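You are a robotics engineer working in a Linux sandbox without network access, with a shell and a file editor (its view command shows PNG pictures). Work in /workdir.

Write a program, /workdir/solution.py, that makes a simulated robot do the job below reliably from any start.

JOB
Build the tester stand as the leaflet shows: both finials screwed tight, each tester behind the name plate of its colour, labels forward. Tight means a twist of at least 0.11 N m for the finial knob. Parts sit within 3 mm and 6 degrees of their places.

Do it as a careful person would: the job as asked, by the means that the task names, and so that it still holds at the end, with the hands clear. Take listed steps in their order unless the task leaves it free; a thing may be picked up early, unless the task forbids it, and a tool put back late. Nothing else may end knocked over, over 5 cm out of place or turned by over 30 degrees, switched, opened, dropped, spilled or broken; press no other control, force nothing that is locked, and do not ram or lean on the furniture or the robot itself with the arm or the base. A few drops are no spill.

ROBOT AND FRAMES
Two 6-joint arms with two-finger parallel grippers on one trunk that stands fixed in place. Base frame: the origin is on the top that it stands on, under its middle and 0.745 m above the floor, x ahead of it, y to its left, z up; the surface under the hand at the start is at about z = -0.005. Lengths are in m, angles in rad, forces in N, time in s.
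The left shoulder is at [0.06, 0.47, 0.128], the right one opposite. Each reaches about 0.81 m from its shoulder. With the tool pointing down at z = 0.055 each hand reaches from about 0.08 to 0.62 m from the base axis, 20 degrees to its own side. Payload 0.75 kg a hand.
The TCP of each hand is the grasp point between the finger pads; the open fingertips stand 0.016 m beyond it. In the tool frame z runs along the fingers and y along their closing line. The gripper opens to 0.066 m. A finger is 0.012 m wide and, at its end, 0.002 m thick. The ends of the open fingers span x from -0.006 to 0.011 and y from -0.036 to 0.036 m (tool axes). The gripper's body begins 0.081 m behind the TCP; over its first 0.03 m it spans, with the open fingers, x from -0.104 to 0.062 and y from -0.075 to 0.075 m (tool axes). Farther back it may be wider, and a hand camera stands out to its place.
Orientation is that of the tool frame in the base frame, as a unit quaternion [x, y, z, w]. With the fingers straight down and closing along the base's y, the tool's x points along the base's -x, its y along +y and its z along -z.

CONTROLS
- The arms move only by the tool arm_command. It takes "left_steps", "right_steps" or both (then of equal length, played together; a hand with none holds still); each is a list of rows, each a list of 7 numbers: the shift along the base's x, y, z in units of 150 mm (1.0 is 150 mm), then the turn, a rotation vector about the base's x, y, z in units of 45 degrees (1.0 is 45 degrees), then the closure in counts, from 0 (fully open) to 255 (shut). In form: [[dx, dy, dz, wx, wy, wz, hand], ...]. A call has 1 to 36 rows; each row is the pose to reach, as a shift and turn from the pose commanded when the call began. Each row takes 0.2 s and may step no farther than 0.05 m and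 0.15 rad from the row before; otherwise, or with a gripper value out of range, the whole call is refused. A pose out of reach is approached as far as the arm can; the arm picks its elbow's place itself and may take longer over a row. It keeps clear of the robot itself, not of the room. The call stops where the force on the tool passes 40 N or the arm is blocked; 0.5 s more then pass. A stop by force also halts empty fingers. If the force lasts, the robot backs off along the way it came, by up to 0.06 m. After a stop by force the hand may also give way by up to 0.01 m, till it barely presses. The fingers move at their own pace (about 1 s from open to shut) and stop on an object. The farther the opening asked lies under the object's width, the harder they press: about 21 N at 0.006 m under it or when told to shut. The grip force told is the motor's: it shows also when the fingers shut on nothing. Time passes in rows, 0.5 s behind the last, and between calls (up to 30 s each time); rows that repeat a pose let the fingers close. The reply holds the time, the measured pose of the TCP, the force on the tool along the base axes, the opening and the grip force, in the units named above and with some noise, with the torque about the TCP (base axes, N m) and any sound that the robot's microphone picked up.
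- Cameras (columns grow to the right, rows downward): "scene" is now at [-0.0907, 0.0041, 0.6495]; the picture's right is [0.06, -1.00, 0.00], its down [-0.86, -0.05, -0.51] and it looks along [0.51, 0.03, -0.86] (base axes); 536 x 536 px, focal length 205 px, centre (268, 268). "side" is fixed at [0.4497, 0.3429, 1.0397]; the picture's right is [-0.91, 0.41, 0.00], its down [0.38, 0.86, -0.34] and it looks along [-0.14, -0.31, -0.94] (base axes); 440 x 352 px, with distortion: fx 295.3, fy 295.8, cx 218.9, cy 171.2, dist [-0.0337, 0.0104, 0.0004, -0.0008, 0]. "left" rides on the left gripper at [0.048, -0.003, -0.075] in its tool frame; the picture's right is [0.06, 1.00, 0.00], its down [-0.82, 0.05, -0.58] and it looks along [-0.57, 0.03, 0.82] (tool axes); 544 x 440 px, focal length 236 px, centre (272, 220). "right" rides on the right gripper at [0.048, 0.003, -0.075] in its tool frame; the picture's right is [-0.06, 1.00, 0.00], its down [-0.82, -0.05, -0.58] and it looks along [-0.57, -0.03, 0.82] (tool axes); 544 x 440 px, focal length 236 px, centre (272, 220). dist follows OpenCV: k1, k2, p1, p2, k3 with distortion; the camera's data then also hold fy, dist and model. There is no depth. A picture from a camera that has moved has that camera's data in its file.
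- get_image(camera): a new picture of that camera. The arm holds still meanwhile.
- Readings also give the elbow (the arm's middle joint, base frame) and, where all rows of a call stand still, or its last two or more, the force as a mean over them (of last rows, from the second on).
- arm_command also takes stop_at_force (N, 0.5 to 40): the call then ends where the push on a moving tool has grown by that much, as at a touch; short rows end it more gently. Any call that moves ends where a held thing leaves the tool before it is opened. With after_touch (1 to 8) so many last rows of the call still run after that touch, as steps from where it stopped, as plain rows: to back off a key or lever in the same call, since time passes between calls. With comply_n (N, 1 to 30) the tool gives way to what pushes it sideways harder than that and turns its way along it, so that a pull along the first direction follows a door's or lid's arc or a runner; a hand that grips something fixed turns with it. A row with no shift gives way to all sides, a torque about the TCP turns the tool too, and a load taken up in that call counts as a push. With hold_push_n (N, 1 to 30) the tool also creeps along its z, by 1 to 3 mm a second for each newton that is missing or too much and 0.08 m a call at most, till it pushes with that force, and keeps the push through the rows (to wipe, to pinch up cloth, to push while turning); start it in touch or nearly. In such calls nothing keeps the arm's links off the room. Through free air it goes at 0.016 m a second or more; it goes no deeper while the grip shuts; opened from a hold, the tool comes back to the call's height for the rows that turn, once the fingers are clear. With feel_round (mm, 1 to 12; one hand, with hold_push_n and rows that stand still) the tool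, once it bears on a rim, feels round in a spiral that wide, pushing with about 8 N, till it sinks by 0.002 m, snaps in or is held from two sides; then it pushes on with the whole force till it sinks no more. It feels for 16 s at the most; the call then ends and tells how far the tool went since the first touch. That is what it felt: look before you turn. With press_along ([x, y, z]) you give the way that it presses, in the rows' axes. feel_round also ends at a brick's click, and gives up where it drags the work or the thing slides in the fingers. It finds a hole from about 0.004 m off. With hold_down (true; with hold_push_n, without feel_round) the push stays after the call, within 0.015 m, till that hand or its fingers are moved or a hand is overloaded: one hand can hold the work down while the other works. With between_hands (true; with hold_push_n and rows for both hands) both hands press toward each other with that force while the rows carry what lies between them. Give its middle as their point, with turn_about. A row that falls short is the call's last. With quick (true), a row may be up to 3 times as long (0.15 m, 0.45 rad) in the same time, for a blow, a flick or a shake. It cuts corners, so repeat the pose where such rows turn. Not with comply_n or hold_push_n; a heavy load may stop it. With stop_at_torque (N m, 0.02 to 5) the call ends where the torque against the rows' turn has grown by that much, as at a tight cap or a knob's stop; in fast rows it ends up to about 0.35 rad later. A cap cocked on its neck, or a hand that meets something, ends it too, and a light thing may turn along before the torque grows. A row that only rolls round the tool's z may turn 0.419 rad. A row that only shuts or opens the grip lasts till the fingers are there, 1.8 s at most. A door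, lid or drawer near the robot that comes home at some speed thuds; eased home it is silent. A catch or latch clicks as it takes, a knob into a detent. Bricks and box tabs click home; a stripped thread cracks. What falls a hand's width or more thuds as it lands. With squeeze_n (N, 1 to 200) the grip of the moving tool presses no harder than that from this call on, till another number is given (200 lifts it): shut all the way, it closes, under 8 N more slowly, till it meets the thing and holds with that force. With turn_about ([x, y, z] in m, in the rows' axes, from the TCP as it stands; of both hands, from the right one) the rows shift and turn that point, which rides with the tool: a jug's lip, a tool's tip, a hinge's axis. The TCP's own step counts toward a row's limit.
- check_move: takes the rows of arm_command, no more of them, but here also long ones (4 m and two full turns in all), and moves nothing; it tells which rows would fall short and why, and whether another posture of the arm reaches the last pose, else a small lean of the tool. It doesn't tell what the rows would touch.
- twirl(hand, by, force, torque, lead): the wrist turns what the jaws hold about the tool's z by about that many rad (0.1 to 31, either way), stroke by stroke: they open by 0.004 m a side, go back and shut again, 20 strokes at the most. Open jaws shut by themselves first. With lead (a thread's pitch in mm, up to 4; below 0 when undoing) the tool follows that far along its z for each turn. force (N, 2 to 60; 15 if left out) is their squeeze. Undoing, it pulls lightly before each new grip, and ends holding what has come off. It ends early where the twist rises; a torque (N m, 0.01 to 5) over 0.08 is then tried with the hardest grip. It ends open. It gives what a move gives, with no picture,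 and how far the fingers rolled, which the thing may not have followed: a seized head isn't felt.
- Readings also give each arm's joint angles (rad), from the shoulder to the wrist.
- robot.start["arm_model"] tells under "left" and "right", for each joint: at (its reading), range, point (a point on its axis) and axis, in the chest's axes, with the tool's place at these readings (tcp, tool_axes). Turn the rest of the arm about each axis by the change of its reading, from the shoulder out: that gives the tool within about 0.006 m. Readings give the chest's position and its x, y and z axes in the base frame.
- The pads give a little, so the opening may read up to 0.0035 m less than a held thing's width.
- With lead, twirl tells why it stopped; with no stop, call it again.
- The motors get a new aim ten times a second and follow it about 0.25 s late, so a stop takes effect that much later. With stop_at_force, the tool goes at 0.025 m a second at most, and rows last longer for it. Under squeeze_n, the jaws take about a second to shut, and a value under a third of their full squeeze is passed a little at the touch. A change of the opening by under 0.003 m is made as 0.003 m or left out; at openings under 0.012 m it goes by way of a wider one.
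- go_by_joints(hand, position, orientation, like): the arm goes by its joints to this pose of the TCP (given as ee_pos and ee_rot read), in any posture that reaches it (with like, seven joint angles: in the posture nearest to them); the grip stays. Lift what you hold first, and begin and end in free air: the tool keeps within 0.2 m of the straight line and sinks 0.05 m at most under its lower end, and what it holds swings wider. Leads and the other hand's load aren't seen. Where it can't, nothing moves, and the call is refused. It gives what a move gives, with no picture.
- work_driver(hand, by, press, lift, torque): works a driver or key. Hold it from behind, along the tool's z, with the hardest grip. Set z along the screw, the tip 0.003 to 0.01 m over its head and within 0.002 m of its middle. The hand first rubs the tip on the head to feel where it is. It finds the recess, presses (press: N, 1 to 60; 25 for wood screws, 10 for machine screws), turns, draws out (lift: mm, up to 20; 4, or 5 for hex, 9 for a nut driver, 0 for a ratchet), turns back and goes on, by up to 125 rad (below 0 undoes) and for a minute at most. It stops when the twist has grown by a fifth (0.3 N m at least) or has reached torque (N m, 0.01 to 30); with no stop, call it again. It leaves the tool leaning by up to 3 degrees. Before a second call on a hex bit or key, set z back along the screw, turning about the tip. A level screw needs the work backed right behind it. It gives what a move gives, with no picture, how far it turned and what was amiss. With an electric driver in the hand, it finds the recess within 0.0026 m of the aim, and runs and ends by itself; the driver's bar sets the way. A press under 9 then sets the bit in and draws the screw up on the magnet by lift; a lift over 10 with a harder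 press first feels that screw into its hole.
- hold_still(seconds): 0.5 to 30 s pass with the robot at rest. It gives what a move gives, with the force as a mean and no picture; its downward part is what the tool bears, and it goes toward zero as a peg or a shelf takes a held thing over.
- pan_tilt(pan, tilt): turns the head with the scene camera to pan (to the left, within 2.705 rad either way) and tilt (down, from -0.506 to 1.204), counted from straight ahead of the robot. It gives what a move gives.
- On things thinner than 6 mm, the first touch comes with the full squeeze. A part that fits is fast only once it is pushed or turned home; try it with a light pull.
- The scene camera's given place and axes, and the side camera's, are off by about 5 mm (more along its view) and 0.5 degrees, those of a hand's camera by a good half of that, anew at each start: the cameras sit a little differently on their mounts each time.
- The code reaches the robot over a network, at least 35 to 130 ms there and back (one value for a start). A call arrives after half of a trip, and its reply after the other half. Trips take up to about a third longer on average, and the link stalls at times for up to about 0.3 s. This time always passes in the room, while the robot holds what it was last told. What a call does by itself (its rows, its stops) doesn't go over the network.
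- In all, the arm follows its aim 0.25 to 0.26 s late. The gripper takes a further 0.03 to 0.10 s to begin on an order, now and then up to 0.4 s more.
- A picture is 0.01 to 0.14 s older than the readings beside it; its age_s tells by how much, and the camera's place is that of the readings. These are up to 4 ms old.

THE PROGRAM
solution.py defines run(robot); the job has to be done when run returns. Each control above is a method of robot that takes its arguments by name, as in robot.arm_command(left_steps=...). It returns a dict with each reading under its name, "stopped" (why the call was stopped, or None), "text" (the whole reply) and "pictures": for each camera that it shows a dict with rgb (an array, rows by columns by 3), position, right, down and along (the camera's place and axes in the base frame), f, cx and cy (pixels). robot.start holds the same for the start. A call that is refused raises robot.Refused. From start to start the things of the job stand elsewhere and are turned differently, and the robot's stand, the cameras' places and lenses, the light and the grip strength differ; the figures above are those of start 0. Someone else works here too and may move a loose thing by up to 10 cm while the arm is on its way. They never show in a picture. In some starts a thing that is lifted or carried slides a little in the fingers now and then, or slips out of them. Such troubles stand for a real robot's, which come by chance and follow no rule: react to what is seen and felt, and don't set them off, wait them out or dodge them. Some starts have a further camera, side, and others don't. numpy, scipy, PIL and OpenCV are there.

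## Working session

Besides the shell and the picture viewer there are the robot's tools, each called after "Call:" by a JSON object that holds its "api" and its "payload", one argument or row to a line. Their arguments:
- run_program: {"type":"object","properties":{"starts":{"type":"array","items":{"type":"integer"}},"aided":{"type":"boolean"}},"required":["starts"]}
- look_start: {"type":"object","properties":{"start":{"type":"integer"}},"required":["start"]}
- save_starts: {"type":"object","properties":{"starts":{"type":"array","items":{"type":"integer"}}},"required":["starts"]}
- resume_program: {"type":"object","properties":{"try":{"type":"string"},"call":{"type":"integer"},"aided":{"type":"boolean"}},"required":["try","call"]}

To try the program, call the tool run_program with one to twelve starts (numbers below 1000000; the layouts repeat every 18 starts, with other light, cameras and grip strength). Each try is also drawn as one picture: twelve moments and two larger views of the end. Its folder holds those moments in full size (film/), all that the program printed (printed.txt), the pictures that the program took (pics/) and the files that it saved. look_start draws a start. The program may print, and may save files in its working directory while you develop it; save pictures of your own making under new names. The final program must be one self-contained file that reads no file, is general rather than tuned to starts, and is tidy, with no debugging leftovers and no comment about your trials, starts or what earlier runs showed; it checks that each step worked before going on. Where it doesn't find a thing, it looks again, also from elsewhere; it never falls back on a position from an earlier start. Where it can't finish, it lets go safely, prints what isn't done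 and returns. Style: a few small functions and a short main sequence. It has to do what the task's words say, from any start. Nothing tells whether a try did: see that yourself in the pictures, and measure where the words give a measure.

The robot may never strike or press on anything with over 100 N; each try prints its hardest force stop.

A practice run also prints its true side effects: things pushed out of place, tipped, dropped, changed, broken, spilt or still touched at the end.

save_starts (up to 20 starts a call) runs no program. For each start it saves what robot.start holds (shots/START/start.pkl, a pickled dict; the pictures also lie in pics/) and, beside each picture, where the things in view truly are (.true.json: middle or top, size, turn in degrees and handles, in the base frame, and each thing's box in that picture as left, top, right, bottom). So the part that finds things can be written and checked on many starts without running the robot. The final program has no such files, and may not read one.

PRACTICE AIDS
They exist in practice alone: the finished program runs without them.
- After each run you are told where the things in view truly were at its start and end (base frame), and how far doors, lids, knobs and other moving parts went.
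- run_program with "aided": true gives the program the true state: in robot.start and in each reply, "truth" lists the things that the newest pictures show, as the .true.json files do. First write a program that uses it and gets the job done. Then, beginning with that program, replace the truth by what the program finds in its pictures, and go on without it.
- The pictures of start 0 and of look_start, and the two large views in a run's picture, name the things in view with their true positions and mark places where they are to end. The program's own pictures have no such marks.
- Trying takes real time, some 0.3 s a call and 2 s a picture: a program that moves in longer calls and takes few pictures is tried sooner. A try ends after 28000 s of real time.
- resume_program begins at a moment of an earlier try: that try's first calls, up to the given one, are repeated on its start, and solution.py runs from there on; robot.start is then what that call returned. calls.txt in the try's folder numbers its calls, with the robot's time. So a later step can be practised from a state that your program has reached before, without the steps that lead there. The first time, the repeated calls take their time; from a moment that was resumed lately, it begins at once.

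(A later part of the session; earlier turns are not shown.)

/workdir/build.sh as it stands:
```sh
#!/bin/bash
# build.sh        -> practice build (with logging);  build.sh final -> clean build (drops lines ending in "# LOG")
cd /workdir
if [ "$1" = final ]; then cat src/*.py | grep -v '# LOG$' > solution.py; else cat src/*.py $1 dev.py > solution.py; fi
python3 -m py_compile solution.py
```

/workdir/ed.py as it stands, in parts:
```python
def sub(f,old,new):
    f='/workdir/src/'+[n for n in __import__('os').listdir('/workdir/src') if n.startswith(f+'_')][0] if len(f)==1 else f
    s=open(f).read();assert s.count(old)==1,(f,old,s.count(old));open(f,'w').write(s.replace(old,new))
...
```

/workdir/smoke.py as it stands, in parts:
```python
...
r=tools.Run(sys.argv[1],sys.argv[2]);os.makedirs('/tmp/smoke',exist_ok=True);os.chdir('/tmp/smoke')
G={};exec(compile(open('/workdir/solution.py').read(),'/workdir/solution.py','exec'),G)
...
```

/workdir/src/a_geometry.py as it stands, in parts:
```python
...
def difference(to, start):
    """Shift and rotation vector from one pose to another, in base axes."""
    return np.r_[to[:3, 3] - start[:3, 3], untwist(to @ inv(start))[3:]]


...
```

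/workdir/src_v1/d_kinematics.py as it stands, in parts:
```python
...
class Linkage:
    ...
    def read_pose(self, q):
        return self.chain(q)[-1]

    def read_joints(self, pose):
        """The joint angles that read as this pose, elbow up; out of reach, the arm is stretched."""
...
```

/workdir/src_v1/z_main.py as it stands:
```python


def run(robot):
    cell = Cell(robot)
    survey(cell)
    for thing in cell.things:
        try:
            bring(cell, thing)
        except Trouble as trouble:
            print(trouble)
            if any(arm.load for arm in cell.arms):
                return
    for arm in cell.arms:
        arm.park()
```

```bash
cd /workdir && cat src/h_survey.py src/i_planning.py
```

```text
# ---------------------------------------------------------------- the first look round

# Camera stands: distance, swing, tilt and roll, after the point looked at where there is one.
CALIBRATION_STANDS = [(340, 0, 10, 0), (340, 50, 15, 0), (350, -50, 20, 30), (360, 0, 25, -80), (330, 0, 10, 110), (380, 20, 35, 10)]
SURVEY_STANDS = {
    "left": [((300, 260, 0), 350, 30, 0), ((300, 260, 0), 350, -30, 0), ((450, 200, 0), 370, 20, 10)],
    "right": [((200, -230, 0), 350, 20, -20), ((420, -230, 0), 360, -20, 0), ((480, -380, 0), 370, 0, 5),
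              ((330, -330, 0), 350, 60, -5), ((300, -450, 0), 370, -80, 10), ((330, -300, 0), 400, -70, 22)]}
FACING_ROBOT = range(-120, -59, 2)


def find_plinth(cell):
    """Finds the plinth roughly in the head's picture, which it returns."""
    for pan in (0., 0.3, -0.3):
        view = cell.overview(pan)
        fit = find_large(PLINTH, view, (300, 0, -5), (170, 200), range(0, 360, 5), height_slack=6)
        if fit.quality > 0.5:
            cell.move(cell.plinth, fit.pose)
            return view
    raise Trouble("the plinth is not to be seen")


def sight_plinth(cell, view, slack):
    fit = Fit(PLINTH, cell.plinth.pose, [view], slack, frame=view.pose)
    if fit.quality < 0.55 or fit.count < 120:
        return []
    doubt = inv(fit.information + 1e-6 * np.eye(6)) + np.diag(spread(0.3, 0.06) ** 2)
    return [(view, inv(fit.pose) @ view.pose, np.linalg.cholesky(inv(doubt)).T)]


def calibrate(cell, sightings):
    """Solves for the arms' errors and the plinth's pose from (view, camera on plinth, weights)."""
    start = cell.plinth.pose

    def misfit(unknown):
        for arm, share in zip(cell.arms, unknown[4:].reshape(2, -1)):
            arm.links.errors = share * ERROR_SIZES
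        cell.plinth.pose = start @ shift(*unknown[:3] * 30) @ turn(z=unknown[3] * 3)
        return np.concatenate([unknown] + [weights @ untwist(inv(view.arm.camera(view.q)) @ cell.plinth.pose @ seen)
                                           for view, seen, weights in sightings])

    known = np.concatenate([np.zeros(4)] + [arm.links.errors / ERROR_SIZES for arm in cell.arms])
    return misfit(least_squares(misfit, known, method="lm", max_nfev=200).x)[len(known):].reshape(-1, 6)


def look_round(cell):
    """Calibrates both arms on the plinth and returns their views of the whole table."""
    sightings, views = [], []
    for arm in cell.arms:
        for stand in CALIBRATION_STANDS * 2:
            if sum(view.arm is arm for view, *_ in sightings) < len(CALIBRATION_STANDS):
                views.append(arm.look_at(apply(cell.plinth.pose, PLINTH.middle * 2), *stand))
                sightings += sight_plinth(cell, views[-1], spread(8, 3.5))
                calibrate(cell, sightings)
        for target, *stand in SURVEY_STANDS[arm.side]:
            views.append(arm.look_at(target, *stand))
            sightings += sight_plinth(cell, views[-1], spread(3, 0.7))
        arm.park()
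        tops = [sample(view.rgb, view.project(apply(view.pose @ inv(seen), [grid((120, 80), 10) + [0, 0, 32]])))[0]
                for view, seen, _ in sightings if view.arm is arm]
        if len(tops) < 5:
            raise Trouble(f"the {arm.side} camera does not make out the plinth")
        arm.white = np.percentile(np.vstack(tops[:5]), 60, axis=0).astype(np.float32)
    log("calibration", calibrate(cell, sightings).std(1).round(1))  # LOG
    calibrate(cell, sightings)
    for view in views:
        view.correct(view.arm.camera(view.q))
    return views


def survey(cell):
    """Finds the furniture and the parts; a part that is not found keeps no pose."""
    cell.scenery = cell.body + [(UNEXPLORED, shift())]
    for arm in cell.arms:
        arm.follow([arm.q + [0, -0.2, 0.15, 0, -0.05, 0]], step=20)
    for arm in cell.arms:
        arm.park()
    overview = find_plinth(cell)
    first_guess = cell.plinth.pose
    table = find_large(TABLE, overview, (310, 0, first_guess[2, 3]), (120, 160), range(-105, -74)).pose
    cell.scenery.append((WALLS, table))
    views = look_round(cell)
    correction = cell.plinth.pose @ inv(first_guess)
    overview.correct(correction @ overview.pose)
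    cell.scenery, cell.table = cell.body + [(WALLS, correction @ table)], cell.plinth.pose[2, 3]
    for shape, x, y in ((LEAFLET, 530, 0), (MATS["left"], 330, 270), (MATS["right"], 330, -290)):
        rough = find_large(shape, overview, (x, y, cell.table), 150, FACING_ROBOT)
        cell.scenery.append((shape, Fit(shape, rough.pose, views, spread([5, 5, 0], [0, 0, 1]), cell.solids()).pose))
    find_missing(cell, views)
    log('SURVEY', cell)  # LOG


def find_missing(cell, views):
    for thing in sorted(cell.things, key=lambda thing: -thing.shape.radius):
        if thing.pose is None:
            find(cell, thing, views)


def take_stock(cell):
    """Looks at the whole table afresh, and finds what is lost or no longer where it was."""
    views = []
    for arm in cell.arms:
        arm.other.park()
        stands = [(apply(cell.plinth.pose, (0, 0, 60)), 340, swing, 20) for swing in (-45, 0, 45)] + SURVEY_STANDS[arm.side]
        stands += [(thing.last_known, 290, swing, 10) for thing, swing in product(cell.things, (-50, 50))
                   if thing.pose is None and thing.last_known[1] * arm.sign > -80][:4]
        views += [arm.look_at(target + RNG.normal(size=3) * 15, *stand) for target, *stand in stands]
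        arm.park()
    if not track(cell, cell.plinth, views, spread([3, 3, 1], [0, 0, 1])):
        find_plinth(cell)
        if not track(cell, cell.plinth, views, spread(8, [0, 0, 2])):
            raise Trouble("the plinth is not to be seen")
    for thing in cell.things[1:]:
        if thing.pose is not None and showing(cell, thing, thing.pose, views):
            if not confirm(cell, thing, [thing.pose], views, IN_SLOT if thing.sunk else None):
                cell.lose(thing, thing.pose)
    log("STOCK lost", [t.name for t in cell.things if t.pose is None])  # LOG
    find_missing(cell, views)
    log("STOCK missing", [t.name for t in cell.things if t.pose is None])  # LOG


# ---------------------------------------------------------------- choosing a grip

SYMMETRY = {FINIAL: 1, CUP: 1, POST: 180}  # degrees
Move = namedtuple("Move", "merit arm grip spot")


class Grip:
    """The tool's pose on a part. Grips of one kind are the same but for the part's symmetry."""

    def __init__(self, shape, point, azimuth, tilt, width, cost, beyond=0):
        self.pose = shift(*point) @ pointing(azimuth, tilt) @ shift(z=-beyond)
        self.tilt, self.width, self.cost = tilt, width, cost
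        self.kind = (point, tilt, width, azimuth % SYMMETRY.get(shape, 360))


def grips(shape, points, azimuths, tilts, width, cost=0., beyond=0):
    """Grips at the given points; the first point and the first tilt are the best."""
    found = [Grip(shape, point, azimuth, tilt, width, cost + 2 * points.index(point) + abs(tilt - tilts[0]) / 8, beyond)
             for point, azimuth, tilt in product(points, azimuths, tilts)]
    return [grip for grip in found if PALM.distance(apply(inv(grip.pose), shape.points)).min() > 8]


ACROSS, ALONG, ALL_ROUND = (0, 180), (90, 270), range(0, 360, 15)
FACING_LABEL_EDGE = [90 + side * angle for side in (1, -1) for angle in (30, 45, 60, 75, 90)]
GRIPS = {
    PLINTH: grips(PLINTH, [(0, -12.5, 28)], ACROSS, [-10], 18, beyond=14),
    RISER: grips(RISER, [(0, 0, 27), (0, 0, 37)], ACROSS, [0, 20, -20, 35], 56)
    + grips(RISER, [(0, -17.8, 40)], ACROSS, [0, 15, -20], 20.4, cost=8),
    POST: grips(POST, [(0, 0, 150), (0, 0, 172)], ACROSS, [15, 0, 30, 40, 50, 65, -20, -35, -50], 22)
    + grips(POST, [(0, 0, 150), (0, 0, 172)], ALONG, [15, 0, 30, 50, 65, -30], 18, cost=2),
    HEADER: grips(HEADER, [(0, 0, 62), (-35, 0, 62), (-70, 0, 62), (35, 0, 62)], ACROSS, [0, 15, 30, -15, -30], 3),
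    PLATE: grips(PLATE, [(0, 0, 22)], ALONG, [15, 0, 30, -15, -30], 40, beyond=8)
    + grips(PLATE, [(0, 0, 22)], ACROSS, [0, 20, 35, -20], 3, cost=8, beyond=8),
    FINIAL: grips(FINIAL, [(0, 0, 10), (0, 0, 13)], ALL_ROUND[::2], [0, 25, -25, 50, -40], 24, beyond=9)
    + grips(FINIAL, [(0, 0, 8)], ALL_ROUND[::2], [180, 140, 230], 24, beyond=9)
    + grips(FINIAL, [(0, 0, 8)], ACROSS, [90], 24, beyond=9),
    TESTER: grips(TESTER, [(0, 0, 46)], FACING_LABEL_EDGE, [25, 10, 40, 0, 55, 70], 30, beyond=5)
    + grips(TESTER, [(0, 0, 73)], FACING_LABEL_EDGE, [15, 5, 30], 18, cost=3, beyond=11),
    CUP: grips(CUP, [(0, 0, 42)], ALL_ROUND, [25, 10, 40, 55, 70, -5, -20, -35, -50], 30, beyond=5)
    + grips(CUP, [(0, 0, 30)], ACROSS, [90, 115, 135], 30, beyond=5) + grips(CUP, [(0, 0, 30)], ACROSS, [-90, -115], 30, beyond=5)}
LIFT = 28


def way_out(tool):
    return unit(UP - tool[:3, 2])


def backed_off(tool, by=55):
    return shift(*by * way_out(tool)) @ tool


def merit(cell, arm, thing, grip, spot):
    """How much room the arm has to take the thing from a spot or leave it there; None if it can't."""
    tool = spot.pose @ grip.pose
    if tool[2, 2] > -0.3 or abs(tool[2, 1]) > 0.2:
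        return None
    stands = [arm.links.joints_for(at, 0) for at in (shift(z=8) @ tool, backed_off(tool), shift(z=spot.depth + LIFT) @ tool)]
    if not all(arm.links.allows(q, margin) for q, margin in zip(stands, (0.1, 0.05, 0.05))):
        return None
    others, width, room = cell.solids(thing), min(grip.width + 14, OPEN), 16
    if cell.gap(hand_solids(tool, width), others, 1) < 1:
        return None
    for q, opening in zip(stands, (width, OPEN, grip.width)):
        room = cell.gap(arm.solids(q, opening), others, room)
    at_ease = sum(arm.links.allows(q, margin) for q in stands for margin in (0.13, 0.2))
    crowded = 20 - clearance(hand_solids(tool, width), cell.body, 20)
    failures = sum(side is arm and norm(difference(tool, failed)[3:]) < 0.4 for side, failed in thing.failed_grips)
    return room + at_ease - 2 - grip.cost - 2 * crowded - 8 * failures if room > 4 else None


def ways(cell, thing, spot, wanted=None):
    """The best move at a spot for each (arm, kind of grip), or for those wanted."""
    best, screwing = {}, spot.holder in cell.posts
    for arm, grip in product(cell.arms, GRIPS[thing.shape]):
        if (wanted is None or (arm, grip.kind) in wanted) and not (screwing and grip.tilt):
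            value = merit(cell, arm, thing, grip, spot)
            if value is not None and value > best.get((arm, grip.kind), [-np.inf])[0]:
                best[arm, grip.kind] = Move(value, arm, grip, spot)
    return best


def resting_spots(cell, thing):
    """Free spots at which a thing can be put down, to be taken anew or by the other hand."""
    on_table = [((x, y, cell.table), None) for x, y in ((130, -230), (50, -230), (70, -150), (400, -60), (370, 0), (110, 220))]
    on_plinth = [(apply(cell.plinth.pose, (x, -30, 32)), cell.plinth) for x in (-110, -37.5, 37.5, 110)]
    upright = [turn(z=angle) for angle in range(0, SYMMETRY.get(thing.shape, 360), 60)]
    choices = list(product(on_table + on_plinth * (thing.shape in (*ROUND, POST)), upright))
    if not is_upright(thing.pose):
        choices += product(on_table[:3], attitudes(thing.shape, 45)[1])
    spots = [Spot(shift(*at) @ resting(thing.shape, pose), 0, holder) for (at, holder), pose in choices]
    if thing.shape is TESTER and is_upright(thing.pose):
        spots += [Spot(thing.pose @ pose, thing.sunk, thing.holder) for pose in upright[1:]]
    if thing.shape in (PLATE, HEADER):
        spots = [other.seat for other in cell.plates if other.shape is thing.shape]
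    for spot in spots:
        level = apply(spot.pose, thing.shape.points)[:, 2].min() + spot.depth + 3
        higher = [(shape, pose) for shape, pose in cell.solids(thing) if apply(pose, shape.points)[:, 2].max() > level]
        if clearance([(thing.shape, spot.pose)], higher, 10) >= 10:
            yield spot


def plan(cell, thing, goal):
    """The next move towards the goal: straight there or, where that is cramped, by way of resting spots."""
    def joined(one, other):
        return min(one, other) + 0.1 * abs(one - other)

    def best(moves):
        return max([(joined(move.merit, onward[key].merit), i) for i, (key, move) in enumerate(moves.items())
                    if key in onward], default=(-np.inf, 0))

    taking, onward = ways(cell, thing, thing.spot), ways(cell, thing, goal)
    log("plan", thing.name, len(taking), len(onward), best(taking))  # LOG
    if best(taking)[0] < 5 and taking and thing.shape is not PLINTH:
        for moves in [ways(cell, thing, spot) for spot in resting_spots(cell, thing)] * 2:
            rest = best(moves)[0] - 5
            for key, move in moves.items():
                value = joined(move.merit, max(rest, -50 if is_upright(move.spot.pose) else -100))
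                if key not in onward or value > onward[key].merit:
                    onward[key] = move._replace(merit=value)
    value, index = best(taking)
    if value == -np.inf:
        raise Trouble(f"no hand can bring the {thing.name} to its place")
    key, (_, arm, grip, _) = list(taking.items())[index]
    spot = onward[key].spot
    log("move", arm.side, key[1], round(taking[key].merit, 1), round(value, 1), spot.pose[:3, 3], spot.pose[2, 2].round(1))  # LOG
    return Move(value, arm, grip, spot._replace(pose=spot.pose @ onward[key].grip.pose @ inv(grip.pose)))


def plinth_slide(cell):
    """The free slide and turn of the plinth that best brings its posts within reach; None if none is worth it."""
    def strain(by):
        tops = apply(moved(start, by), [post.at for post in cell.posts])[:, :2]
        reach = cdist(tops, [arm.links.shoulder[:2] for arm in cell.arms])
        too_near = max(0, 165 - cdist(tops, [(-40, 0)]).min())
        off_middle = abs(start[:2, 3] + by[:2] - (225, 0)).sum()
        return max(*reach.min(1), reach[:, 0].min()) + 3 * too_near + 0.5 * off_middle + 0.3 * abs(by[5]) / DEG

    def room(by):
        plinth = [(PLINTH, moved(start, by))]
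        return min(clearance(plinth, others, 8), clearance(plinth, [solid for solid in others if solid[0] in ROUND], 24) / 3)

    start, others, stay = cell.plinth.pose, cell.solids(cell.plinth), np.zeros(6)
    slides = [np.r_[by, 0, 0, angle * DEG] for by, angle in product(grid((96, 80), 4) * [2, 1, 1], range(-90, 91, 6))]
    at_first, worth = room(stay), strain(stay) - 15
    for value, by in sorted(zip(map(strain, slides), slides), key=lambda entry: entry[0]):
        if value < worth and all(room(by * share) >= min(at_first - 1 + 12 * share, 8) for share in np.linspace(1, 0.1, 10)):
            log("plinth slide", by / spread(1, 1), round(value), round(worth))  # LOG
            return by
    return None
```

```bash
cd /workdir && cat src/j_handling.py src/z_main.py dev.py smoke.py
```

```text
# ---------------------------------------------------------------- picking and placing

PECKS = [(0, 0), (0, 0), *circle(0, 0, 0, 1.5, 6)[[0, 3, 1, 4, 2, 5], :2]]
FINIAL_TORQUE, THREAD_PITCH, TOUCH_FORCE = 0.16, 1.0, 9
IN_HAND = spread([1.5, 1, 1.5], [1, 2, 1.5])


def look(cell, eyes, thing, holder):
    """Pictures from these arms' cameras, by which what bears the thing is located anew."""
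    views = [arm.photograph() for arm in eyes]
    if holder:
        seen = [track(cell, cell.plinth, views[:1], spread([2, 2, 0.5], [0, 0, 0.5]))] + [align(cell, view) for view in views[1:]]
        if holder is cell.riser:
            seen.append(track(cell, holder, views, spread([1, 1, 0], 0)))
        for post in cell.posts:
            if holder is post or thing is cell.header:
                seen.append(track(cell, post, views, spread([0.7, 0.7, 0], [1, 1, 0])))
        if len(eyes) > 1 and not any(seen):
            raise Trouble(f"the {holder.name} is not where it was")
    return views


def check_resting(cell, eyes, thing):
    """Locates a thing finely from where the hands are; it counts as lost if it isn't there."""
    views = look(cell, eyes, thing, thing.holder)
    if thing is cell.plinth:
        if not track(cell, thing, views, spread([5, 5, 1], [0, 0, 2])):
            raise Trouble("the plinth is not where it was")
    elif not confirm(cell, thing, [thing.pose], views, IN_SLOT if thing.sunk else None):
        cell.lose(thing, thing.pose)
        raise Trouble(f"the {thing.name} is not where it should be")
    if thing.shape is TESTER and is_upright(thing.pose):
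        thing.pose = thing.pose @ turn(z=read_label(cell, thing, thing.pose, views[:1]))
    log("SEEN", thing, thing.pose)  # LOG


def check_held(cell, eyes, holder):
    """Locates the thing that the first arm holds and what it is to go on, in the same pictures."""
    arm, shape = eyes[0], eyes[0].load.shape
    views, tool = look(cell, eyes, arm.load, holder), arm.pose
    firm, slid = (Fit(shape, tool @ arm.grip, views, IN_HAND * wider, cell.solids(), tool) for wider in (1, [4, 1, 4, 2, 5, 3]))
    fit = slid if slid.quality > firm.quality + 0.06 else firm
    if fit.quality < 0.3:
        raise Trouble(f"the {arm.load.name} has shifted in the fingers")
    arm.grip = inv(tool) @ fit.pose @ turn(z=heading(inv(fit.pose) @ tool @ arm.grip) * (shape in ROUND))
    if shape is TESTER:
        spin = read_label(cell, arm.load, tool @ arm.grip, views[:1])
        log("label in hand", spin)  # LOG
        arm.grip = arm.grip @ turn(z=spin * (abs(spin) < 12))
    log("HELD", arm.load, tool @ arm.grip)  # LOG


def grasp(cell, arm, thing, grip):
    """Closes the hand on a thing, unless a close look shows that it needs another grip."""
    arm.other.park()
    arm.opening, planned = OPEN, thing.pose
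    arm.travel(arm.links.joints_for(backed_off(planned @ grip.pose)))
    check_resting(cell, [arm], thing)
    if (abs(difference(thing.pose, planned)) > spread(6, 8)).any():
        return False
    tool = thing.pose @ grip.pose
    arm.opening = min(grip.width + 16, OPEN)
    arm.approach(tool, way=way_out(tool), within=1.2)
    log("at grip", difference(arm.pose, tool) / spread(1, 1))  # LOG
    if norm(difference(arm.pose, tool)[:3]) > 5:
        raise Trouble(f"the hand does not get to the {thing.name}")
    arm.opening = 0
    arm.follow([], rest=8)
    log("gripped", thing.name, round(arm.width, 1), difference(arm.pose, tool) / spread(1, 1))  # LOG
    if not max(grip.width - 5, 0.7) < arm.width < grip.width + 3:
        raise Trouble(f"the fingers missed the {thing.name}")
    arm.load, arm.grip = thing, shift(y=-(inv(arm.pose) @ tool)[1, 3]) @ inv(arm.pose) @ thing.pose
    return True


def sink(arm, most, step=5):
    """Lowers the hand till it, or what it holds, bears on something."""
    start = arm.pose
    for depth in np.arange(step, most + step, step):
        arm.slide(shift(z=-depth) @ start, step=5)
        log("   sink", depth, difference(arm.pose, start)[:3].round(1), arm.cell.readings[arm.side + "_contact_force"])  # LOG
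        if (arm.pose - start)[2, 3] + depth > 2.5 and arm.cell.readings[arm.side + "_contact_force"][2] > TOUCH_FORCE:
            break
    arm.follow([arm.q])


def bring_observer(arm, goal, depth):
    """Has the other hand's camera watch the place where the held thing goes in, if it can."""
    foot = arm.load.shape.points[arm.load.shape.points[:, 2] == 0]
    seated = goal @ inv(arm.grip)
    room = [solid for tool in (arm.pose, seated, backed_off(seated)) for solid in arm.solids(arm.links.joints_for(tool))]
    if arm.load.shape is FINIAL:
        room += [(PALM, seated @ turn(z=angle)) for angle in range(0, 360, 45)]
    try:
        arm.other.look_at(apply(shift(z=depth + 15) @ goal, foot), 280, 25 * arm.other.sign, 35, avoid=room)
        return [arm.other]
    except Trouble:
        return []


def between_posts(cell, goal):
    """The header card's pose between the tops of the posts, which have play in their sockets."""
    left, right = (apply(post.pose, (0, 0, 180))[:2] for post in cell.posts)
    return shift(*(left + right) / 2, goal[2, 3]) @ turn(z=np.arctan2(*(right - left)[::-1]) / DEG)


def insert(cell, arm, spot):
    """Carries the held thing to a spot and lowers it, again and again till the cameras show it in."""
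    thing, (goal, depth, holder) = arm.load, spot
    foot = thing.shape.points[thing.shape.points[:, 2] == 0]
    on_holder = inv(holder.pose) @ goal if holder else None

    def sighted_goal():
        check_held(cell, eyes, holder)
        pose = holder.pose @ on_holder if holder else spot.pose
        return between_posts(cell, pose) if holder and thing is cell.header else pose

    arm.travel(arm.links.joints_for(shift(z=depth + LIFT) @ goal @ inv(arm.grip)))
    eyes = [arm] + (bring_observer(arm, goal, depth) if holder and depth else [])
    for tries, peck in enumerate(PECKS):
        tool = shift(*peck) @ sighted_goal() @ inv(arm.grip) if holder not in cell.posts else sighted_goal() @ inv(arm.grip)
        if cell.gap(hand_solids(tool, arm.width), cell.solids(), 0) < -3:
            raise Trouble(f"the {thing.name} sits too far askew in the fingers")
        arm.approach(shift(z=depth + 3.5) @ tool, arm.grip[:3, 3], within=0.6 if depth else 2)
        log("hover", difference(arm.pose @ arm.grip, tool @ arm.grip) / spread(1, 1))  # LOG
        sink(arm, depth + 16, 5 if depth < 30 else 7)
        goal = sighted_goal()
        off = apply(arm.pose @ arm.grip, foot) - apply(goal, foot)
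        aside, above = norm(off[:, :2].mean(0)), off[:, 2].max()
        log("down", thing.name, "aside %.1f above %.1f" % (aside, above), difference(arm.pose @ arm.grip, goal) / spread(1, 1))  # LOG
        if not depth or (aside < 1.3 + 0.2 * tries if holder in cell.posts else aside < 4 and above < min(1.5 + depth / 2, 8)):
            cell.move(thing, goal)
            thing.sunk, thing.holder = depth, holder
            return eyes
        arm.slide(shift(z=depth + LIFT - above) @ arm.pose, step=8)
    raise Trouble(f"the {thing.name} does not go in")


def screw_tight(cell, arm):
    for _ in range(6):
        stopped = cell.call("twirl", hand=arm.side, by=30, force=15, torque=FINIAL_TORQUE, lead=THREAD_PITCH)["stopped"]
        arm.opening = arm.width
        arm.trim()
        if stopped:
            break
    if "torque asked for" not in (stopped or ""):
        raise Trouble(f"the {arm.load.name} does not get tight")
    arm.load.is_tight = True


def let_go(arm):
    """Opens a little and backs away."""
    arm.load, arm.opening = None, min(arm.width + 16, OPEN)
    arm.follow([], rest=5)
    arm.slide(backed_off(arm.pose), step=10, rest=0)
    arm.opening = OPEN
    arm.follow([], rest=4)
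    arm.trim()


def transfer(cell, thing, move):
    """Takes a thing to the move's spot or, if it doesn't go in there, back to where it was."""
    arm, origin, eyes = move.arm, thing.spot, [move.arm]
    if thing.holder not in cell.posts:
        thing.sunk, thing.holder, thing.is_tight = 0, None, False
        arm.slide(shift(z=origin.depth + LIFT + 4) @ arm.pose, step=6)
        arm.trim()
        try:
            eyes = insert(cell, arm, move.spot)
        except Trouble:
            if arm.width > 0.7:
                arm.other.park()
                insert(cell, arm, origin)
                let_go(arm)
            raise
    if thing.holder in cell.posts:
        screw_tight(cell, arm)
    let_go(arm)
    check_resting(cell, eyes, thing)


def bring(cell, thing):
    """Gets a thing into its place, in as many moves as that takes."""
    for _ in range(8):
        log("STATE", cell, thing)  # LOG
        if thing.pose is None:
            raise Trouble(f"the {thing.name} is not to be found")
        if thing.is_done:
            return
        move = plan(cell, thing, thing.seat)
        thing.failed_grips.append((move.arm, thing.pose @ move.grip.pose))
        if grasp(cell, move.arm, thing, move.grip):
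            transfer(cell, thing, move)
        thing.failed_grips.pop()
    raise Trouble(f"the {thing.name} does not come right")


def draw_near(cell, plinth):
    """Slides the plinth, which is too heavy to carry, to where both hands can work on it."""
    for _ in range(4):
        by = plinth_slide(cell)
        if by is None:
            return
        _, arm, grip, (goal, *_) = plan(cell, plinth, Spot(moved(plinth.pose, by), 0, None))
        if grasp(cell, arm, plinth, grip):
            for share in np.linspace(1, 0, 3 + int(abs(by[5]) / (12 * DEG))):
                arm.slide(shift(z=10) @ moved(goal, -by * share) @ inv(arm.grip), step=6)
                plinth.pose = level(arm.pose @ arm.grip, cell.table)
                if track(cell, plinth, [arm.photograph()], spread(4, [2, 2, 4])):
                    plinth.pose = level(plinth.pose, cell.table)
                    arm.grip = arm.grip @ inv(level(arm.pose @ arm.grip, cell.table)) @ plinth.pose
                log("slid", difference(plinth.pose, moved(goal, -by * share)) / spread(1, 1), difference(arm.pose @ arm.grip, plinth.pose) / spread(1, 1), round(arm.width, 1), cell.readings[arm.side + "_contact_force"])  # LOG
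            arm.slide(plinth.pose @ inv(arm.grip), step=6)
            let_go(arm)
            check_resting(cell, [arm], plinth)


def clear_hands(cell):
    """Sets down whatever is still held, and notes what was dropped."""
    for arm in cell.arms:
        if arm.load not in (None, cell.plinth):
            if arm.width > 0.7 and not arm.load.sunk:
                sink(arm, arm.pose[2, 3], 8)
            cell.lose(arm.load, arm.pose)
        if arm.opening < OPEN:
            let_go(arm)


# ---------------------------------------------------------------- the job

def persist(cell, step, thing):
    """Does a step; after a trouble it looks at everything afresh and tries again."""
    for attempt in range(5):
        try:
            if attempt:
                clear_hands(cell)
                take_stock(cell)
            return step(cell, thing)
        except Trouble as trouble:
            print(f"Trouble: {trouble}.")
    raise Trouble(f"the {thing.name} could not be put in its place")


def build(cell):
    survey(cell)
    if any(thing.pose is None for thing in cell.things):
        take_stock(cell)
    persist(cell, draw_near, cell.plinth)
    for _ in range(3):
        for thing in cell.things[1:]:
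            persist(cell, bring, thing)
        take_stock(cell)
        if all(thing.is_done for thing in cell.things[1:]):
            return
    raise Trouble("some parts do not stay in their places")


def run(robot):
    cell = Cell(robot)
    try:
        build(cell)
        print("The stand is built.")
    except Trouble as trouble:
        with suppress(Trouble):
            clear_hands(cell)
            for arm in cell.arms:
                arm.park()
        print(f"Giving up: {trouble}. Not done: {', '.join(t.name for t in cell.things[1:] if not t.is_done)}.")


# ================= practice-only logging
import pickle as _pk, time as _tm, traceback as _tb, sys as _sys
np.set_printoptions(precision=2, suppress=True, linewidth=170)
_L = dict(calls=[], views=[], fits=[], notes=[]); _T0 = _tm.process_time(); _W0 = _tm.time()
_logf = open('log.txt', 'w')
def _tp(t): return shift(*np.array(t['centre']) * 1000) @ turn(z=t['yaw'])
def log(*a):
    if a[0] == 'SURVEY':
        c = a[1]; _L['survey'] = ([(t.name, _name(t.shape), t.pose, t.sunk) for t in c.things], _sol(c.scenery), len(_L['calls']))
        a = ('SURVEY missing', [t.name for t in c.things if t.pose is None], 'finials', [(t.pose[:3, 3].round(), t.pose[2, 2].round()) for t in c.finials if t.pose is not None])
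    if a[0] == 'STATE':
        c = a[1]; _L.setdefault('states', []).append((len(_L['calls']), a[2].name, [(t.pose, t.sunk, c.things.index(t.holder) if t.holder else None, t.is_tight) for t in c.things])); return
    if a[0] in ('SEEN', 'HELD'):
        if a[1].shape in (FINIAL, PLINTH): return
        c = _L['cell']; T = _L['calls'][-1]['r'].get('truth')
        if not T: return
        _L['tp'] = ([t for t in T if t['name'] == 'display plinth'] + [_L.get('tp') or [t for t in _L['st'] if t['name'] == 'display plinth'][0]])[0]
        mine = inv(c.plinth.pose @ shift(z=16)) @ a[2] @ shift(*a[1].shape.middle)
        t = min(T, key=lambda t: norm((inv(_tp(_L['tp'])) @ _tp(t) - mine)[:3, 3])); true = inv(_tp(_L['tp'])) @ _tp(t)
        a = (a[0], a[1].name, '|', t['name'], true[:3, 3].round(1), 'tilt', t['tilt'], 'err', (mine - true)[:3, 3].round(1), 'yaw err %.1f' % heading(inv(true) @ mine))
    print(f"[{len(_L['calls'])}]", *a, file=_logf, flush=True)
def _name(sh):
    for k, v in globals().items():
        if v is sh: return k
    for k, v in MATS.items():
        if v is sh: return f"MATS['{k}']"
def _sol(l): return [(_name(s), p) for s, p in l if _name(s)]
class _Robot:
    def __init__(s, r): s._r = r; s.start = r.start; s.Refused = r.Refused
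    def __getattr__(s, n):
        def f(**k):
            r = getattr(s._r, n)(**k)
            who = [fr.name for fr in _tb.extract_stack()[:-1] if fr.name not in ('call', 'run', '<module>', 'f', 'g')][-5:]
            _L['calls'].append(dict(name=n, args=k, who=who, r={a: b for a, b in r.items() if a != 'pictures'},
                aims=[(a.aim, a.lead) for a in _L['cell'].arms] if 'cell' in _L else None))
            extra = [l for l in r['text'].split('\n') if l and not l.startswith(('time', 'left_', 'right_', 'chest', 'head', 'stops so far', 'stopped')) and 'joints allow' not in l]
            if n != 'get_image' and (extra or r.get('stopped')): log('REPLY', n, r.get('stopped'), extra)
            return r
        return f
_vi = View.__init__
def _v(s, picture, pose, screens=()):
    _vi(s, picture, pose, screens); s.n = len(_L['calls'])
    _L['views'].append(dict(n=s.n, pic={k: v for k, v in picture.items() if k != 'rgb'}, pose=pose, screens=_sol(screens)))
View.__init__ = _v
_fi = Fit.__init__
def _f(s, shape, guess, views, slack, screens=(), frame=None):
    _fi(s, shape, guess, views, slack, screens, frame)
    who = _sys._getframe(1).f_code.co_name
    _L['fits'].append(dict(n=len(_L['calls']), who=who, shape=_name(shape), guess=guess, views=[(v.n, v.pose) for v in views], slack=slack, screens=_sol(screens), frame=frame, pose=s.pose, quality=s.quality, count=s.count))
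    if not who.startswith('<'): log('fit', len(_L['fits']) - 1, who, _name(shape), 'q %.2f n %d' % (s.quality, s.count), 'moved', difference(s.pose, guess) / spread(1, 1))
Fit.__init__ = _f
_ci = Cell.__init__
def _c(s, robot): _ci(s, robot); _L['cell'] = s
Cell.__init__ = _c
_ti = Trouble.__init__
def _t(s, *a): _ti(s, *a); log('TROUBLE', *a, [fr.name for fr in _tb.extract_stack()[:-1]][-5:])
Trouble.__init__ = _t
_persist = persist
def persist(cell, step, thing):
    try: _persist(cell, step, thing)
    except Trouble:
        if thing.shape not in (*ROUND, PLATE) or _L.get('gave up', 0) > 1: raise
        _L['gave up'] = _L.get('gave up', 0) + 1; clear_hands(cell)
    if thing is cell.things[-1] and _L.get('gave up'): raise Trouble('dev: skipped parts')
_print = print; _said = set()
def print(*a, **k):
    if k: return _print(*a, **k)
    if a[0][:60] not in _said: _said.add(a[0][:60]); _print(a[0][:150], *a[1:])
_run = run
def run(robot):
    _L['st'] = robot.start.get('truth')
    try: _run(_Robot(robot))
    except Exception as e: log(_tb.format_exc()); print('CRASH', repr(e))
    finally:
        c = _L.pop('cell'); _L['errors'] = [a.links.errors for a in c.arms]; _L['mounts'] = [a.mount for a in c.arms]
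        _L['things'] = [(t.name, _name(t.shape), t.pose) for t in c.things]; _L['scenery'] = _sol(c.scenery)
        _L['start'] = {a: b for a, b in robot.start.items() if a != 'pictures'}
        _L['start']['pictures'] = {n: {k: v for k, v in p.items() if k != 'rgb'} for n, p in robot.start['pictures'].items()}
        log('END cpu %.0f wall %.0f sim %.0f pics %d' % (_tm.process_time() - _T0, _tm.time() - _W0, c.readings['time'], len(_L['views'])))
        _pk.dump(_L, open('log.pkl', 'wb'))
# smoke.py run start [full]: runs solution.py on an ideal mock robot from a logged survey (vision stubbed); log in /tmp/smoke/log.txt
import sys,os,runpy,numpy as np,tools,time
from scipy.spatial.transform import Rotation
r=tools.Run(sys.argv[1],sys.argv[2]);os.makedirs('/tmp/smoke',exist_ok=True);os.chdir('/tmp/smoke')
G={};exec(compile(open('/workdir/solution.py').read(),'/workdir/solution.py','exec'),G)
class Mock:
    class Refused(Exception): pass
    def __init__(s):
        s.P={k:tools.eepose(r.start,k) for k in('left','right')};s.W={k:66. for k in s.P};s.t=0
        s.start=dict(r.start);s.start.pop('truth',0);s.M=dict(zip(s.P,r.mounts));s.want=0
    def rep(s,**k):
        d=dict(stopped=None,text='',time=s.t)
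        for a,P in s.P.items(): d.update({a+'_ee_pos':P[:3,3]/1000,a+'_ee_rot':Rotation.from_matrix(P[:3,:3]).as_quat(),a+'_gripper_width':s.W[a]/1000,a+'_contact_force':[0,0,0],a+'_ft_torque':[0,0,0]})
        return dict(d,**k)
    def arm_command(s,**k):
        for a in s.P:
            rows=k.get(a+'_steps')
            if rows:
                assert 1<=len(rows)<=36;P0=s.P[a];s.t+=.2*len(rows)+.5
                for w in rows:
                    P=tools.moved(P0,np.array(w[:6])*np.repeat([150,np.pi/4],3));d=tools.difference(P,s.P[a]);assert np.linalg.norm(d[:3])<=50 and np.linalg.norm(d[3:])<=.15 and 0<=w[6]<=255,d;s.P[a]=P
                s.W[a]=s.want if w[6]==255 else 66*(1-w[6]/255)
        return s.rep()
    def twirl(s,hand,**k): s.W[hand]=32;return s.rep(stopped='the twist at the wrist rose to the torque asked for')
    def pan_tilt(s,**k): return s.rep()
    def hold_still(s,**k): return s.rep()
    def get_image(s,camera):
        p=dict(r.start['pictures'][camera],rgb=np.full((440,544,3),100,'u1'))
        if camera in s.P: C=s.P[camera]@s.M[camera];p.update(position=C[:3,3]/1000,right=C[:3,0],down=C[:3,1],along=C[:3,2])
        return dict(pictures={camera:p},text='')
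F=G['Fit'];fi=F.__init__
def f(s,*a,**k): fi(s,*a,**k);s.quality=.9*(s.count>0)
F.__init__=f;F.search=lambda s:None;F.refine=lambda s,x:None
G['View'].likeness=lambda s,p,h:np.ones(len(p));rl=G['read_label'];G['read_label']=lambda *a:0*np.nan_to_num(rl(*a))
sv=G['survey']
def survey(c):
    if len(sys.argv)>3: sv(c)
    th,sc,_=r.survey if hasattr(r,'survey') else (r.things,r.scenery,0)
    for a,e in zip(c.arms,r.errors): a.links.errors=e;c.robot._r.P[a.side]=a.links.read_pose(a.home)
    c.call('hold_still')
    for a in c.arms: a.trim()
    c.scenery=[(eval(a,G),p) for a,p in sc]
    for t,(n,sh,p,*x) in zip(c.things,th): t.pose=p;t.sunk=(x+[0])[0]
    c.table=c.plinth.pose[2,3]
G['survey']=survey;pk=G['grasp']
def pick(c,a,t,g): c.robot._r.want=g.width;return pk(c,a,t,g)
G['grasp']=pick
sk=G['sink'];G['sink']=lambda a,most,step=5:sk(a,most-12.5-1e-6,(most-12.5)/2)
np.seterr(all='ignore');G['run'](Mock());print(os.popen('grep -A30 Traceback log.txt;tail -1 log.txt').read())
```

```bash
cd /workdir && ./build.sh && (time OMP_NUM_THREADS=1 python3 smoke.py 13 14 | uniq -c | tail); grep -v "^\[[0-9]*\] fit" /tmp/smoke/log.txt | head -40; cat t7.py lay.py ed.py
```

```text
      1 Trouble: the hand does not get to the plinth.
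      1 Giving up: the plinth could not be put in its place. Not done: riser, left post, right post, header card, finial of the left post, finial of the right
      1 [214] END cpu 27 wall 27 sim 432 pics 65
      1 
[1] plinth slide [-160.   40.    0.    0.    0.    0.] 462 642
[1] plan plinth 2 4 (np.float64(20.0), 1)
[1] move right ((0, -12.5, 28), -10, 18, 180) 20.0 20.0 [219.29  36.43  -8.97] 1.0
[13] at grip [ 4.49 -3.13  0.    0.   -0.   -0.57]
[13] TROUBLE the hand does not get to the plinth ['persist', 'persist', 'draw_near', 'pick', 'grasp']
[50]     riser colour 0.98 q 0.90 6 [380.27 296.74   5.69] 1.0
[50]     left post colour 0.98 q 0.90 6 [ 460.06 -193.01   -3.78] 1.0
[50]     right post colour 0.98 q 0.90 6 [ 463.89 -343.69   -3.18] 1.0
[50]     header card colour 0.98 q 0.90 6 [470.54 269.62  -4.44] 1.0
[50]     finial of the left post colour 0.98 q 0.90 6 [ 256.89 -178.04    4.92] 1.0
[50]     finial of the right post colour 0.98 q 0.90 6 [ 300.11 -374.69    5.05] 1.0
[50]     purple plate colour 0.98 q 0.90 6 [323.13 264.97  -5.28] 1.0
[50]     blue plate colour 0.98 q 0.90 5 [257.06 303.41  -4.9 ] 1.0
[50]     green plate colour 0.98 q 0.90 5 [321.12 337.15  -4.89] 1.0
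[50]     pink plate colour 0.98 q 0.90 6 [259.21 223.51  -4.53] 1.0
[50]     amber plate colour 0.98 q 0.90 6 [325.34 193.42  -4.48] 1.0
[50]     blue tester colour 0.98 q 0.90 6 [ 376.21 -262.89    4.49] 1.0
[50]     blotter cup colour 0.98 q 0.90 6 [ 508.03 -259.9     5.05] 0.03
[50]     purple tester colour 0.98 q 0.90 6 [ 320.47 -232.17    4.42] 1.0
[50]     amber tester colour 0.98 q 0.90 6 [ 322.63 -312.48    5.1 ] 1.0
[50]     pink tester colour 0.98 q 0.90 6 [ 384.68 -195.21    5.35] 1.0
[50]     green tester colour 0.98 q 0.90 6 [ 388.62 -346.07    5.65] 1.0
[50] STOCK lost []
[50] STOCK missing []
[50] plinth slide [-160.   40.    0.    0.    0.    0.] 462 642
[50] plan plinth 2 4 (np.float64(20.0), 1)
[50] move right ((0, -12.5, 28), -10, 18, 180) 20.0 20.0 [219.29  36.43  -8.97] 1.0
[62] at grip [ 4.49 -3.13  0.    0.   -0.   -0.57]
[62] TROUBLE the hand does not get to the plinth ['persist', 'persist', 'draw_near', 'pick', 'grasp']
[99]     riser colour 0.98 q 0.90 6 [380.27 296.74   5.69] 1.0
[99]     left post colour 0.98 q 0.90 6 [ 460.06 -193.01   -3.78] 1.0
[99]     right post colour 0.98 q 0.90 6 [ 463.89 -343.69   -3.18] 1.0
[99]     header card colour 0.98 q 0.90 6 [470.54 269.62  -4.44] 1.0
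[99]     finial of the left post colour 0.98 q 0.90 6 [ 256.89 -178.04    4.92] 1.0
[99]     finial of the right post colour 0.98 q 0.90 6 [ 300.11 -374.69    5.05] 1.0
[99]     purple plate colour 0.98 q 0.90 6 [323.13 264.97  -5.28] 1.0
[99]     blue plate colour 0.98 q 0.90 6 [257.06 303.41  -4.9 ] 1.0
[99]     green plate colour 0.98 q 0.90 6 [321.12 337.15  -4.89] 1.0
[99]     pink plate colour 0.98 q 0.90 6 [259.21 223.51  -4.53] 1.0
[99]     amber plate colour 0.98 q 0.90 6 [325.34 193.42  -4.48] 1.0
# offline dry run of the planner on layouts (truth + rough finial places)
from lay import *
import time,tools
FIN={1:[(174,-265,-1),(201,-452,1)],4:[(290,-140,1),(359,-342,1)],14:[(257,-178,1),(300,-375,1)]}
PIX={2:[(699,269,1),(743,217,1)],5:[(1204,202,1),(1360,208,1)],10:[(179,533,-1),(293,607,1)],15:[(686,645,-1),(843,608,1)],17:[(1234,600,1),(1374,653,1)]}
def prepared(k):
    c=cached(k);m=dict(c.scenery)[MATS['right']]
    F=FIN.get(k) or [(*apply(m,p)[:2],1) for p in((-80,-90,0),(70,-80,0))]
    if k in PIX:
        p=c.readings['pictures']['scene'];v=View(p,camera_pose(p));F=[(*onplane(v,(220+u%520/2,200+w%360/2),c.table+15)[:2],s) for u,w,s in PIX[k]]
    for t,(x,y,s) in zip(c.finials,F): t.pose=shift(x,y,surface_height(c,np.array([[x,y,0.]]))[0])@resting(FINIAL,turn(x=180*(s<0)))
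    return c
def dry(c):
    res=[]
    for i in range(4):
        by=plinth_slide(c)
        if by is None: break
        g=c.plinth.pose=moved(c.plinth.pose,by);res+=[f'plinth {g[:2,3].round()} {heading(g):.0f}']
    for t in c.things[1:]:
        if t.pose is None: res.append('MISSING '+t.name);t.pose=t.seat.pose;continue
        out=[]
        for i in range(6):
            g=t.seat
            t.is_tight=True
            if t.is_done: break
            try: m=plan(c,t,g)
            except Trouble as e: out.append('FAIL(%d,%d)'%(len(ways(c,t,Spot(t.pose,t.sunk,t.holder))),len(ways(c,t,g))));c.move(t,g.pose);t.holder=g.holder;t.sunk=g.depth;break
            c.move(t,m.spot.pose);t.holder=m.spot.holder;t.sunk=m.spot.depth
            out.append(f"{m.arm.side[0]}{m.grip.tilt}w{m.grip.width}m{m.merit:.0f}"+(">%d,%d"%tuple(m.spot.pose[:2,3]) if m.spot.holder is not t.base or not m.spot.depth else ''))
        if len(out)!=1 or 'FAIL' in out[0] or m.merit<7: res.append(t.name.replace('finial of the','fin')+' '+' '.join(out))
    return res
if __name__=='__main__':
    for k in sys.argv[1:]:
        t0=time.time();print(k,' | '.join(dry(prepared(int(k)))),'%.0fs'%(time.time()-t0),flush=True)
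from tools import *
def layout(k):
    S=pickle.load(open(f'/workdir/shots/{k}/start.pkl','rb'))
    class R: start=S
    c=Cell(R);T={}
    for f in glob.glob(f'/workdir/shots/{k}/pics/*.true.json'):
        for t in json.load(open(f))['things']: T[t['name'],tuple(t['centre'])]=t
    T=list(T.values());by=lambda n:[t for t in T if t['name']==n]
    c.plinth.pose=tpose(by('display plinth')[0]);c.table=c.plinth.pose[2,3]
    c.riser.pose=tpose(by('riser')[0]);c.header.pose=tpose(by('header card')[0])
    for L,n in((c.posts,'display post'),(c.plates,'name plate'),(c.testers,'tester')):
        for t,x in zip(L,by(n)): t.pose=tpose(x)
    for t in c.posts+c.plates+[c.header]: t.sunk=10
    x=by('blotter cup')
    if x: x=x[0];c.cup.pose=tpose(x) if x['tilt']<20 else shift(*np.array(x['centre'])*1000)@turn(z=x['yaw'])@turn(y=90)@shift(z=-47)
    p=S['pictures']['scene'];o=View(p,camera_pose(p),[s for a in c.arms for s in a.solids(a.q)])
    c.scenery.append((WALLS,find_large(TABLE,o,(310,0,c.table),(120,160),range(-105,-74)).pose))
    c.scenery.append((LEAFLET,find_large(LEAFLET,o,(530,0,c.table),150,FACING_ROBOT).pose))
    c.scenery.append((MATS['left'],c.header.pose@shift(0,-106,-4)));m=c.posts[0].pose.copy();m[:3,3]=(m+c.posts[1].pose)[:3,3]/2
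    c.scenery.append((MATS['right'],m@shift(0,-100,-4)))
    return c
def topview(c,extra=(),name=''):
    im=np.full((330,520,3),255,'u1')
    for (sh,p),col in [(s,(0,0,0)) for s in c.solids()]+[(s,(0,0,255)) for s in extra]:
        if sh is WALLS: continue
        P=apply(p,sh.points);u=np.c_[260-P[:,1]*.48,310-P[:,0]*.48].astype(np.int32);cv2.polylines(im,[cv2.convexHull(u)],True,col)
        if sh is PLINTH:
            for q in apply(p,[(-112,70,0),(112,70,0)]): cv2.circle(im,(int(260-q[1]*.48),int(310-q[0]*.48)),4,col,-1)
    cv2.putText(im,str(name),(4,20),0,.7,(255,0,0),2);return im
def cached(k):
    f=f'/workdir/v/lay{k}.pkl'
    if not os.path.exists(f):
        c=layout(k);nm={id(v):n for n,v in globals().items()};nm.update({id(v):f"MATS['{n}']" for n,v in MATS.items()})
        pickle.dump(([(t.pose,t.sunk) for t in c.things],[(nm[id(s)],p) for s,p in c.scenery]),open(f,'wb'))
    class R: start=pickle.load(open(f'/workdir/shots/{k}/start.pkl','rb'))
    c=Cell(R);th,sc=pickle.load(open(f,'rb'));c.scenery=[(eval(a),p) for a,p in sc]
    for t,x in zip(c.things,th): t.pose,t.sunk=x
    c.table=c.plinth.pose[2,3];return c
if __name__=='__main__': sheet([topview(cached(k),name=k) for k in (0,1,3,6,7,9,10,12,13,14,15,2)],3)
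def sub(f,old,new):
    f='/workdir/src/'+[n for n in __import__('os').listdir('/workdir/src') if n.startswith(f+'_')][0] if len(f)==1 else f
    s=open(f).read();assert s.count(old)==1,(f,old,s.count(old));open(f,'w').write(s.replace(old,new))
def span(f,a,b,new):
    f='/workdir/src/'+[n for n in __import__('os').listdir('/workdir/src') if n.startswith(f+'_')][0] if len(f)==1 else f
    s=open(f).read();i=s.index(a);j=s.index(b,i) if b else len(s);open(f,'w').write(s[:i]+new+s[j:])
real	0m28.420s
user	0m27.301s
sys	0m0.531s
```

```bash
cd /workdir && python3 - <<'E'
from ed import *
sub('smoke.py',"s.M=dict(zip(s.P,r.mounts));s.want=0","s.M=dict(zip(s.P,r.mounts));s.want=0\n        s.A=dict(s.P);s.K={k:G['Linkage']((60,470*g,128)) for k,g in(('left',1),('right',-1))}")
sub('smoke.py',"P0=s.P[a];s.t","P0=s.A[a];s.t")
sub('smoke.py',"d=tools.difference(P,s.P[a]);","d=tools.difference(P,s.A[a]);")
sub('smoke.py',",d;s.P[a]=P",",d;s.A[a]=P\n                    K=s.K[a];q=K.read_joints(P);L=G['FRICTION_LEAD'];s.P[a]=K.read_pose(np.clip(K.read_joints(s.P[a]),q-L,q+L))")
E
(time OMP_NUM_THREADS=1 python3 smoke.py 13 14 | uniq -c | tail); grep -v "^\[[0-9]*\] fit" /tmp/smoke/log.txt | grep -v "sink\|colour"| head -60
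```

```text
      1 Trouble: the riser is not where it should be.
      1 The stand is built.
      1 [684] END cpu 89 wall 89 sim 1172 pics 178
      1 
[1] plinth slide [-160.   40.    0.    0.    0.    0.] 462 642
[1] plan plinth 2 4 (np.float64(20.0), 1)
[1] move right ((0, -12.5, 28), -10, 18, 180) 20.0 20.0 [219.29  36.43  -8.97] 1.0
[7] at grip [-0. -0.  0. -0.  0. -0.]
[8] gripped plinth 18.0 [-0. -0.  0. -0.  0. -0.]
[10] slid [ 0.29 -0.17  0.   -0.    0.    0.02] [ 0.    0.   10.03 -0.04 -0.07 -0.  ] 18.0 [0, 0, 0]
[12] slid [-0. -0.  0. -0.  0. -0.] [ 0.  0. 10.  0. -0. -0.] 18.0 [0, 0, 0]
[14] slid [-0. -0.  0. -0.  0. -0.] [-0.  0. 10.  0. -0. -0.] 18.0 [0, 0, 0]
[19] plan riser 22 37 (np.float64(18.0), 12)
[19] move left ((0, 0, 37), 0, 56, 180) 18.0 18.0 [216.83  61.31  16.03] 1.0
[23] TROUBLE the riser is not where it should be ['persist', 'bring', 'pick', 'grasp', 'check_resting']
[59] STOCK lost ['riser']
[59] STOCK missing []
[59] plan left post 26 33 (np.float64(16.2), 14)
[59] move right ((0, 0, 150), 15, 18, 90) 18.0 16.2 [100.93  95.03  -2.97] 1.0
[67] at grip [-0.07 -0.    0.5  -0.    0.   -0.  ]
[68] gripped left post 18.0 [-0.07 -0.    0.5  -0.    0.   -0.  ]
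[80] hover [-0. -0. 30.  0. -0. -0.]
[85] down left post aside 0.1 above 0.7 [ 0.    0.05  0.72  0.02 -0.    0.  ]
[90] plan right post 30 34 (np.float64(13.625), 21)
[90] move right ((0, 0, 150), 50, 18, 90) 13.6 13.6 [323.83 117.15  -2.97] 1.0
[101] at grip [-0.21 -0.    0.45 -0.08  0.1   0.  ]
[102] gripped right post 18.0 [-0.21 -0.    0.45 -0.08  0.1   0.  ]
[113] hover [-0. -0. 30.  0. -0. -0.]
[118] down right post aside 0.0 above 0.5 [-0.  -0.   0.5  0.  -0.  -0. ]
[123] plan header card 40 40 (np.float64(20.0), 5)
[123] move left ((0, 0, 62), 0, 3, 180) 20.0 20.0 [212.38 106.09 113.03] 1.0
[133] at grip [-0.03 -0.05  0.5  -0.02  0.01 -0.03]
[134] gripped header card 3.0 [-0.03 -0.05  0.5  -0.02  0.01 -0.03]
[146] hover [ 0.01  0.   77.   -0.03  0.07 -0.  ]
[151] down header card aside 0.0 above 0.6 [ 0.    0.01  0.49 -0.03  0.07 -0.06]
[156] plan finial of the left post 9 2 (-inf, 0)
[156] move right ((0, 0, 10), -25, 24, 0) 15.6 10.5 [331.72  17.44  23.03] 1.0
[165] at grip [0.05 0.09 0.49 0.   0.   0.01]
[166] gripped finial of the left post 24.0 [0.05 0.09 0.49 0.   0.   0.01]
[174] hover [ 0.   -0.    4.    0.01  0.17 -0.  ]
[178] down finial of the left post aside 0.0 above 0.5 [ 0.   -0.    0.5   0.01  0.17 -0.  ]
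[182] plan finial of the left post 14 2 (np.float64(14.326866842411032), 1)
[182] move left ((0, 0, 13), 0, 24, 0) 14.3 14.3 [100.93  95.03 186.03] 1.0
[191] at grip [-0.   0.   0.5 -0.  -0.   0. ]
[192] gripped finial of the left post 24.0 [-0.   0.   0.5 -0.  -0.   0. ]
[204] hover [-0.    0.   12.01  0.18  0.02 -0.  ]
[209] down finial of the left post aside 0.1 above 0.9 [-0.01  0.11  0.87  0.13  0.01 -0.  ]
[210] REPLY twirl the twist at the wrist rose to the torque asked for []
[215] plan finial of the right post 8 2 (-inf, 0)
[215] move right ((0, 0, 10), -25, 24, 0) 15.5 10.5 [331.72  17.44  23.03] 1.0
[225] at grip [-0.   -0.11  0.49 -0.    0.   -0.  ]
[226] gripped finial of the right post 24.0 [-0.   -0.11  0.49 -0.    0.   -0.  ]
[234] hover [-0. -0.  4.  0. -0. -0.]
[238] down finial of the right post aside 0.0 above 0.5 [-0.  -0.   0.5  0.  -0.  -0. ]
[242] plan finial of the right post 14 2 (np.float64(14.302434010815613), 1)
[242] move left ((0, 0, 13), 0, 24, 0) 14.3 14.3 [323.83 117.15 186.03] 1.0
[251] at grip [ 0.   0.   0.5  0.  -0.  -0. ]
[252] gripped finial of the right post 24.0 [ 0.   0.   0.5  0.  -0.  -0. ]
[264] hover [-0.  0. 12.  0. -0. -0.]
[269] down finial of the right post aside 0.0 above 0.5 [-0.   0.   0.5  0.  -0.  -0. ]
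[270] REPLY twirl the twist at the wrist rose to the torque asked for []
[275] plan purple plate 13 4 (np.float64(12.25011664888442), 6)
[275] move left ((0, 0, 22), -15, 40, 270) 13.0 12.3 [282.44  48.23  42.03] 1.0
[284] at grip [-0.07 -0.    0.5   0.   -0.    0.  ]
real	1m29.273s
user	1m28.214s
sys	0m1.017s
```

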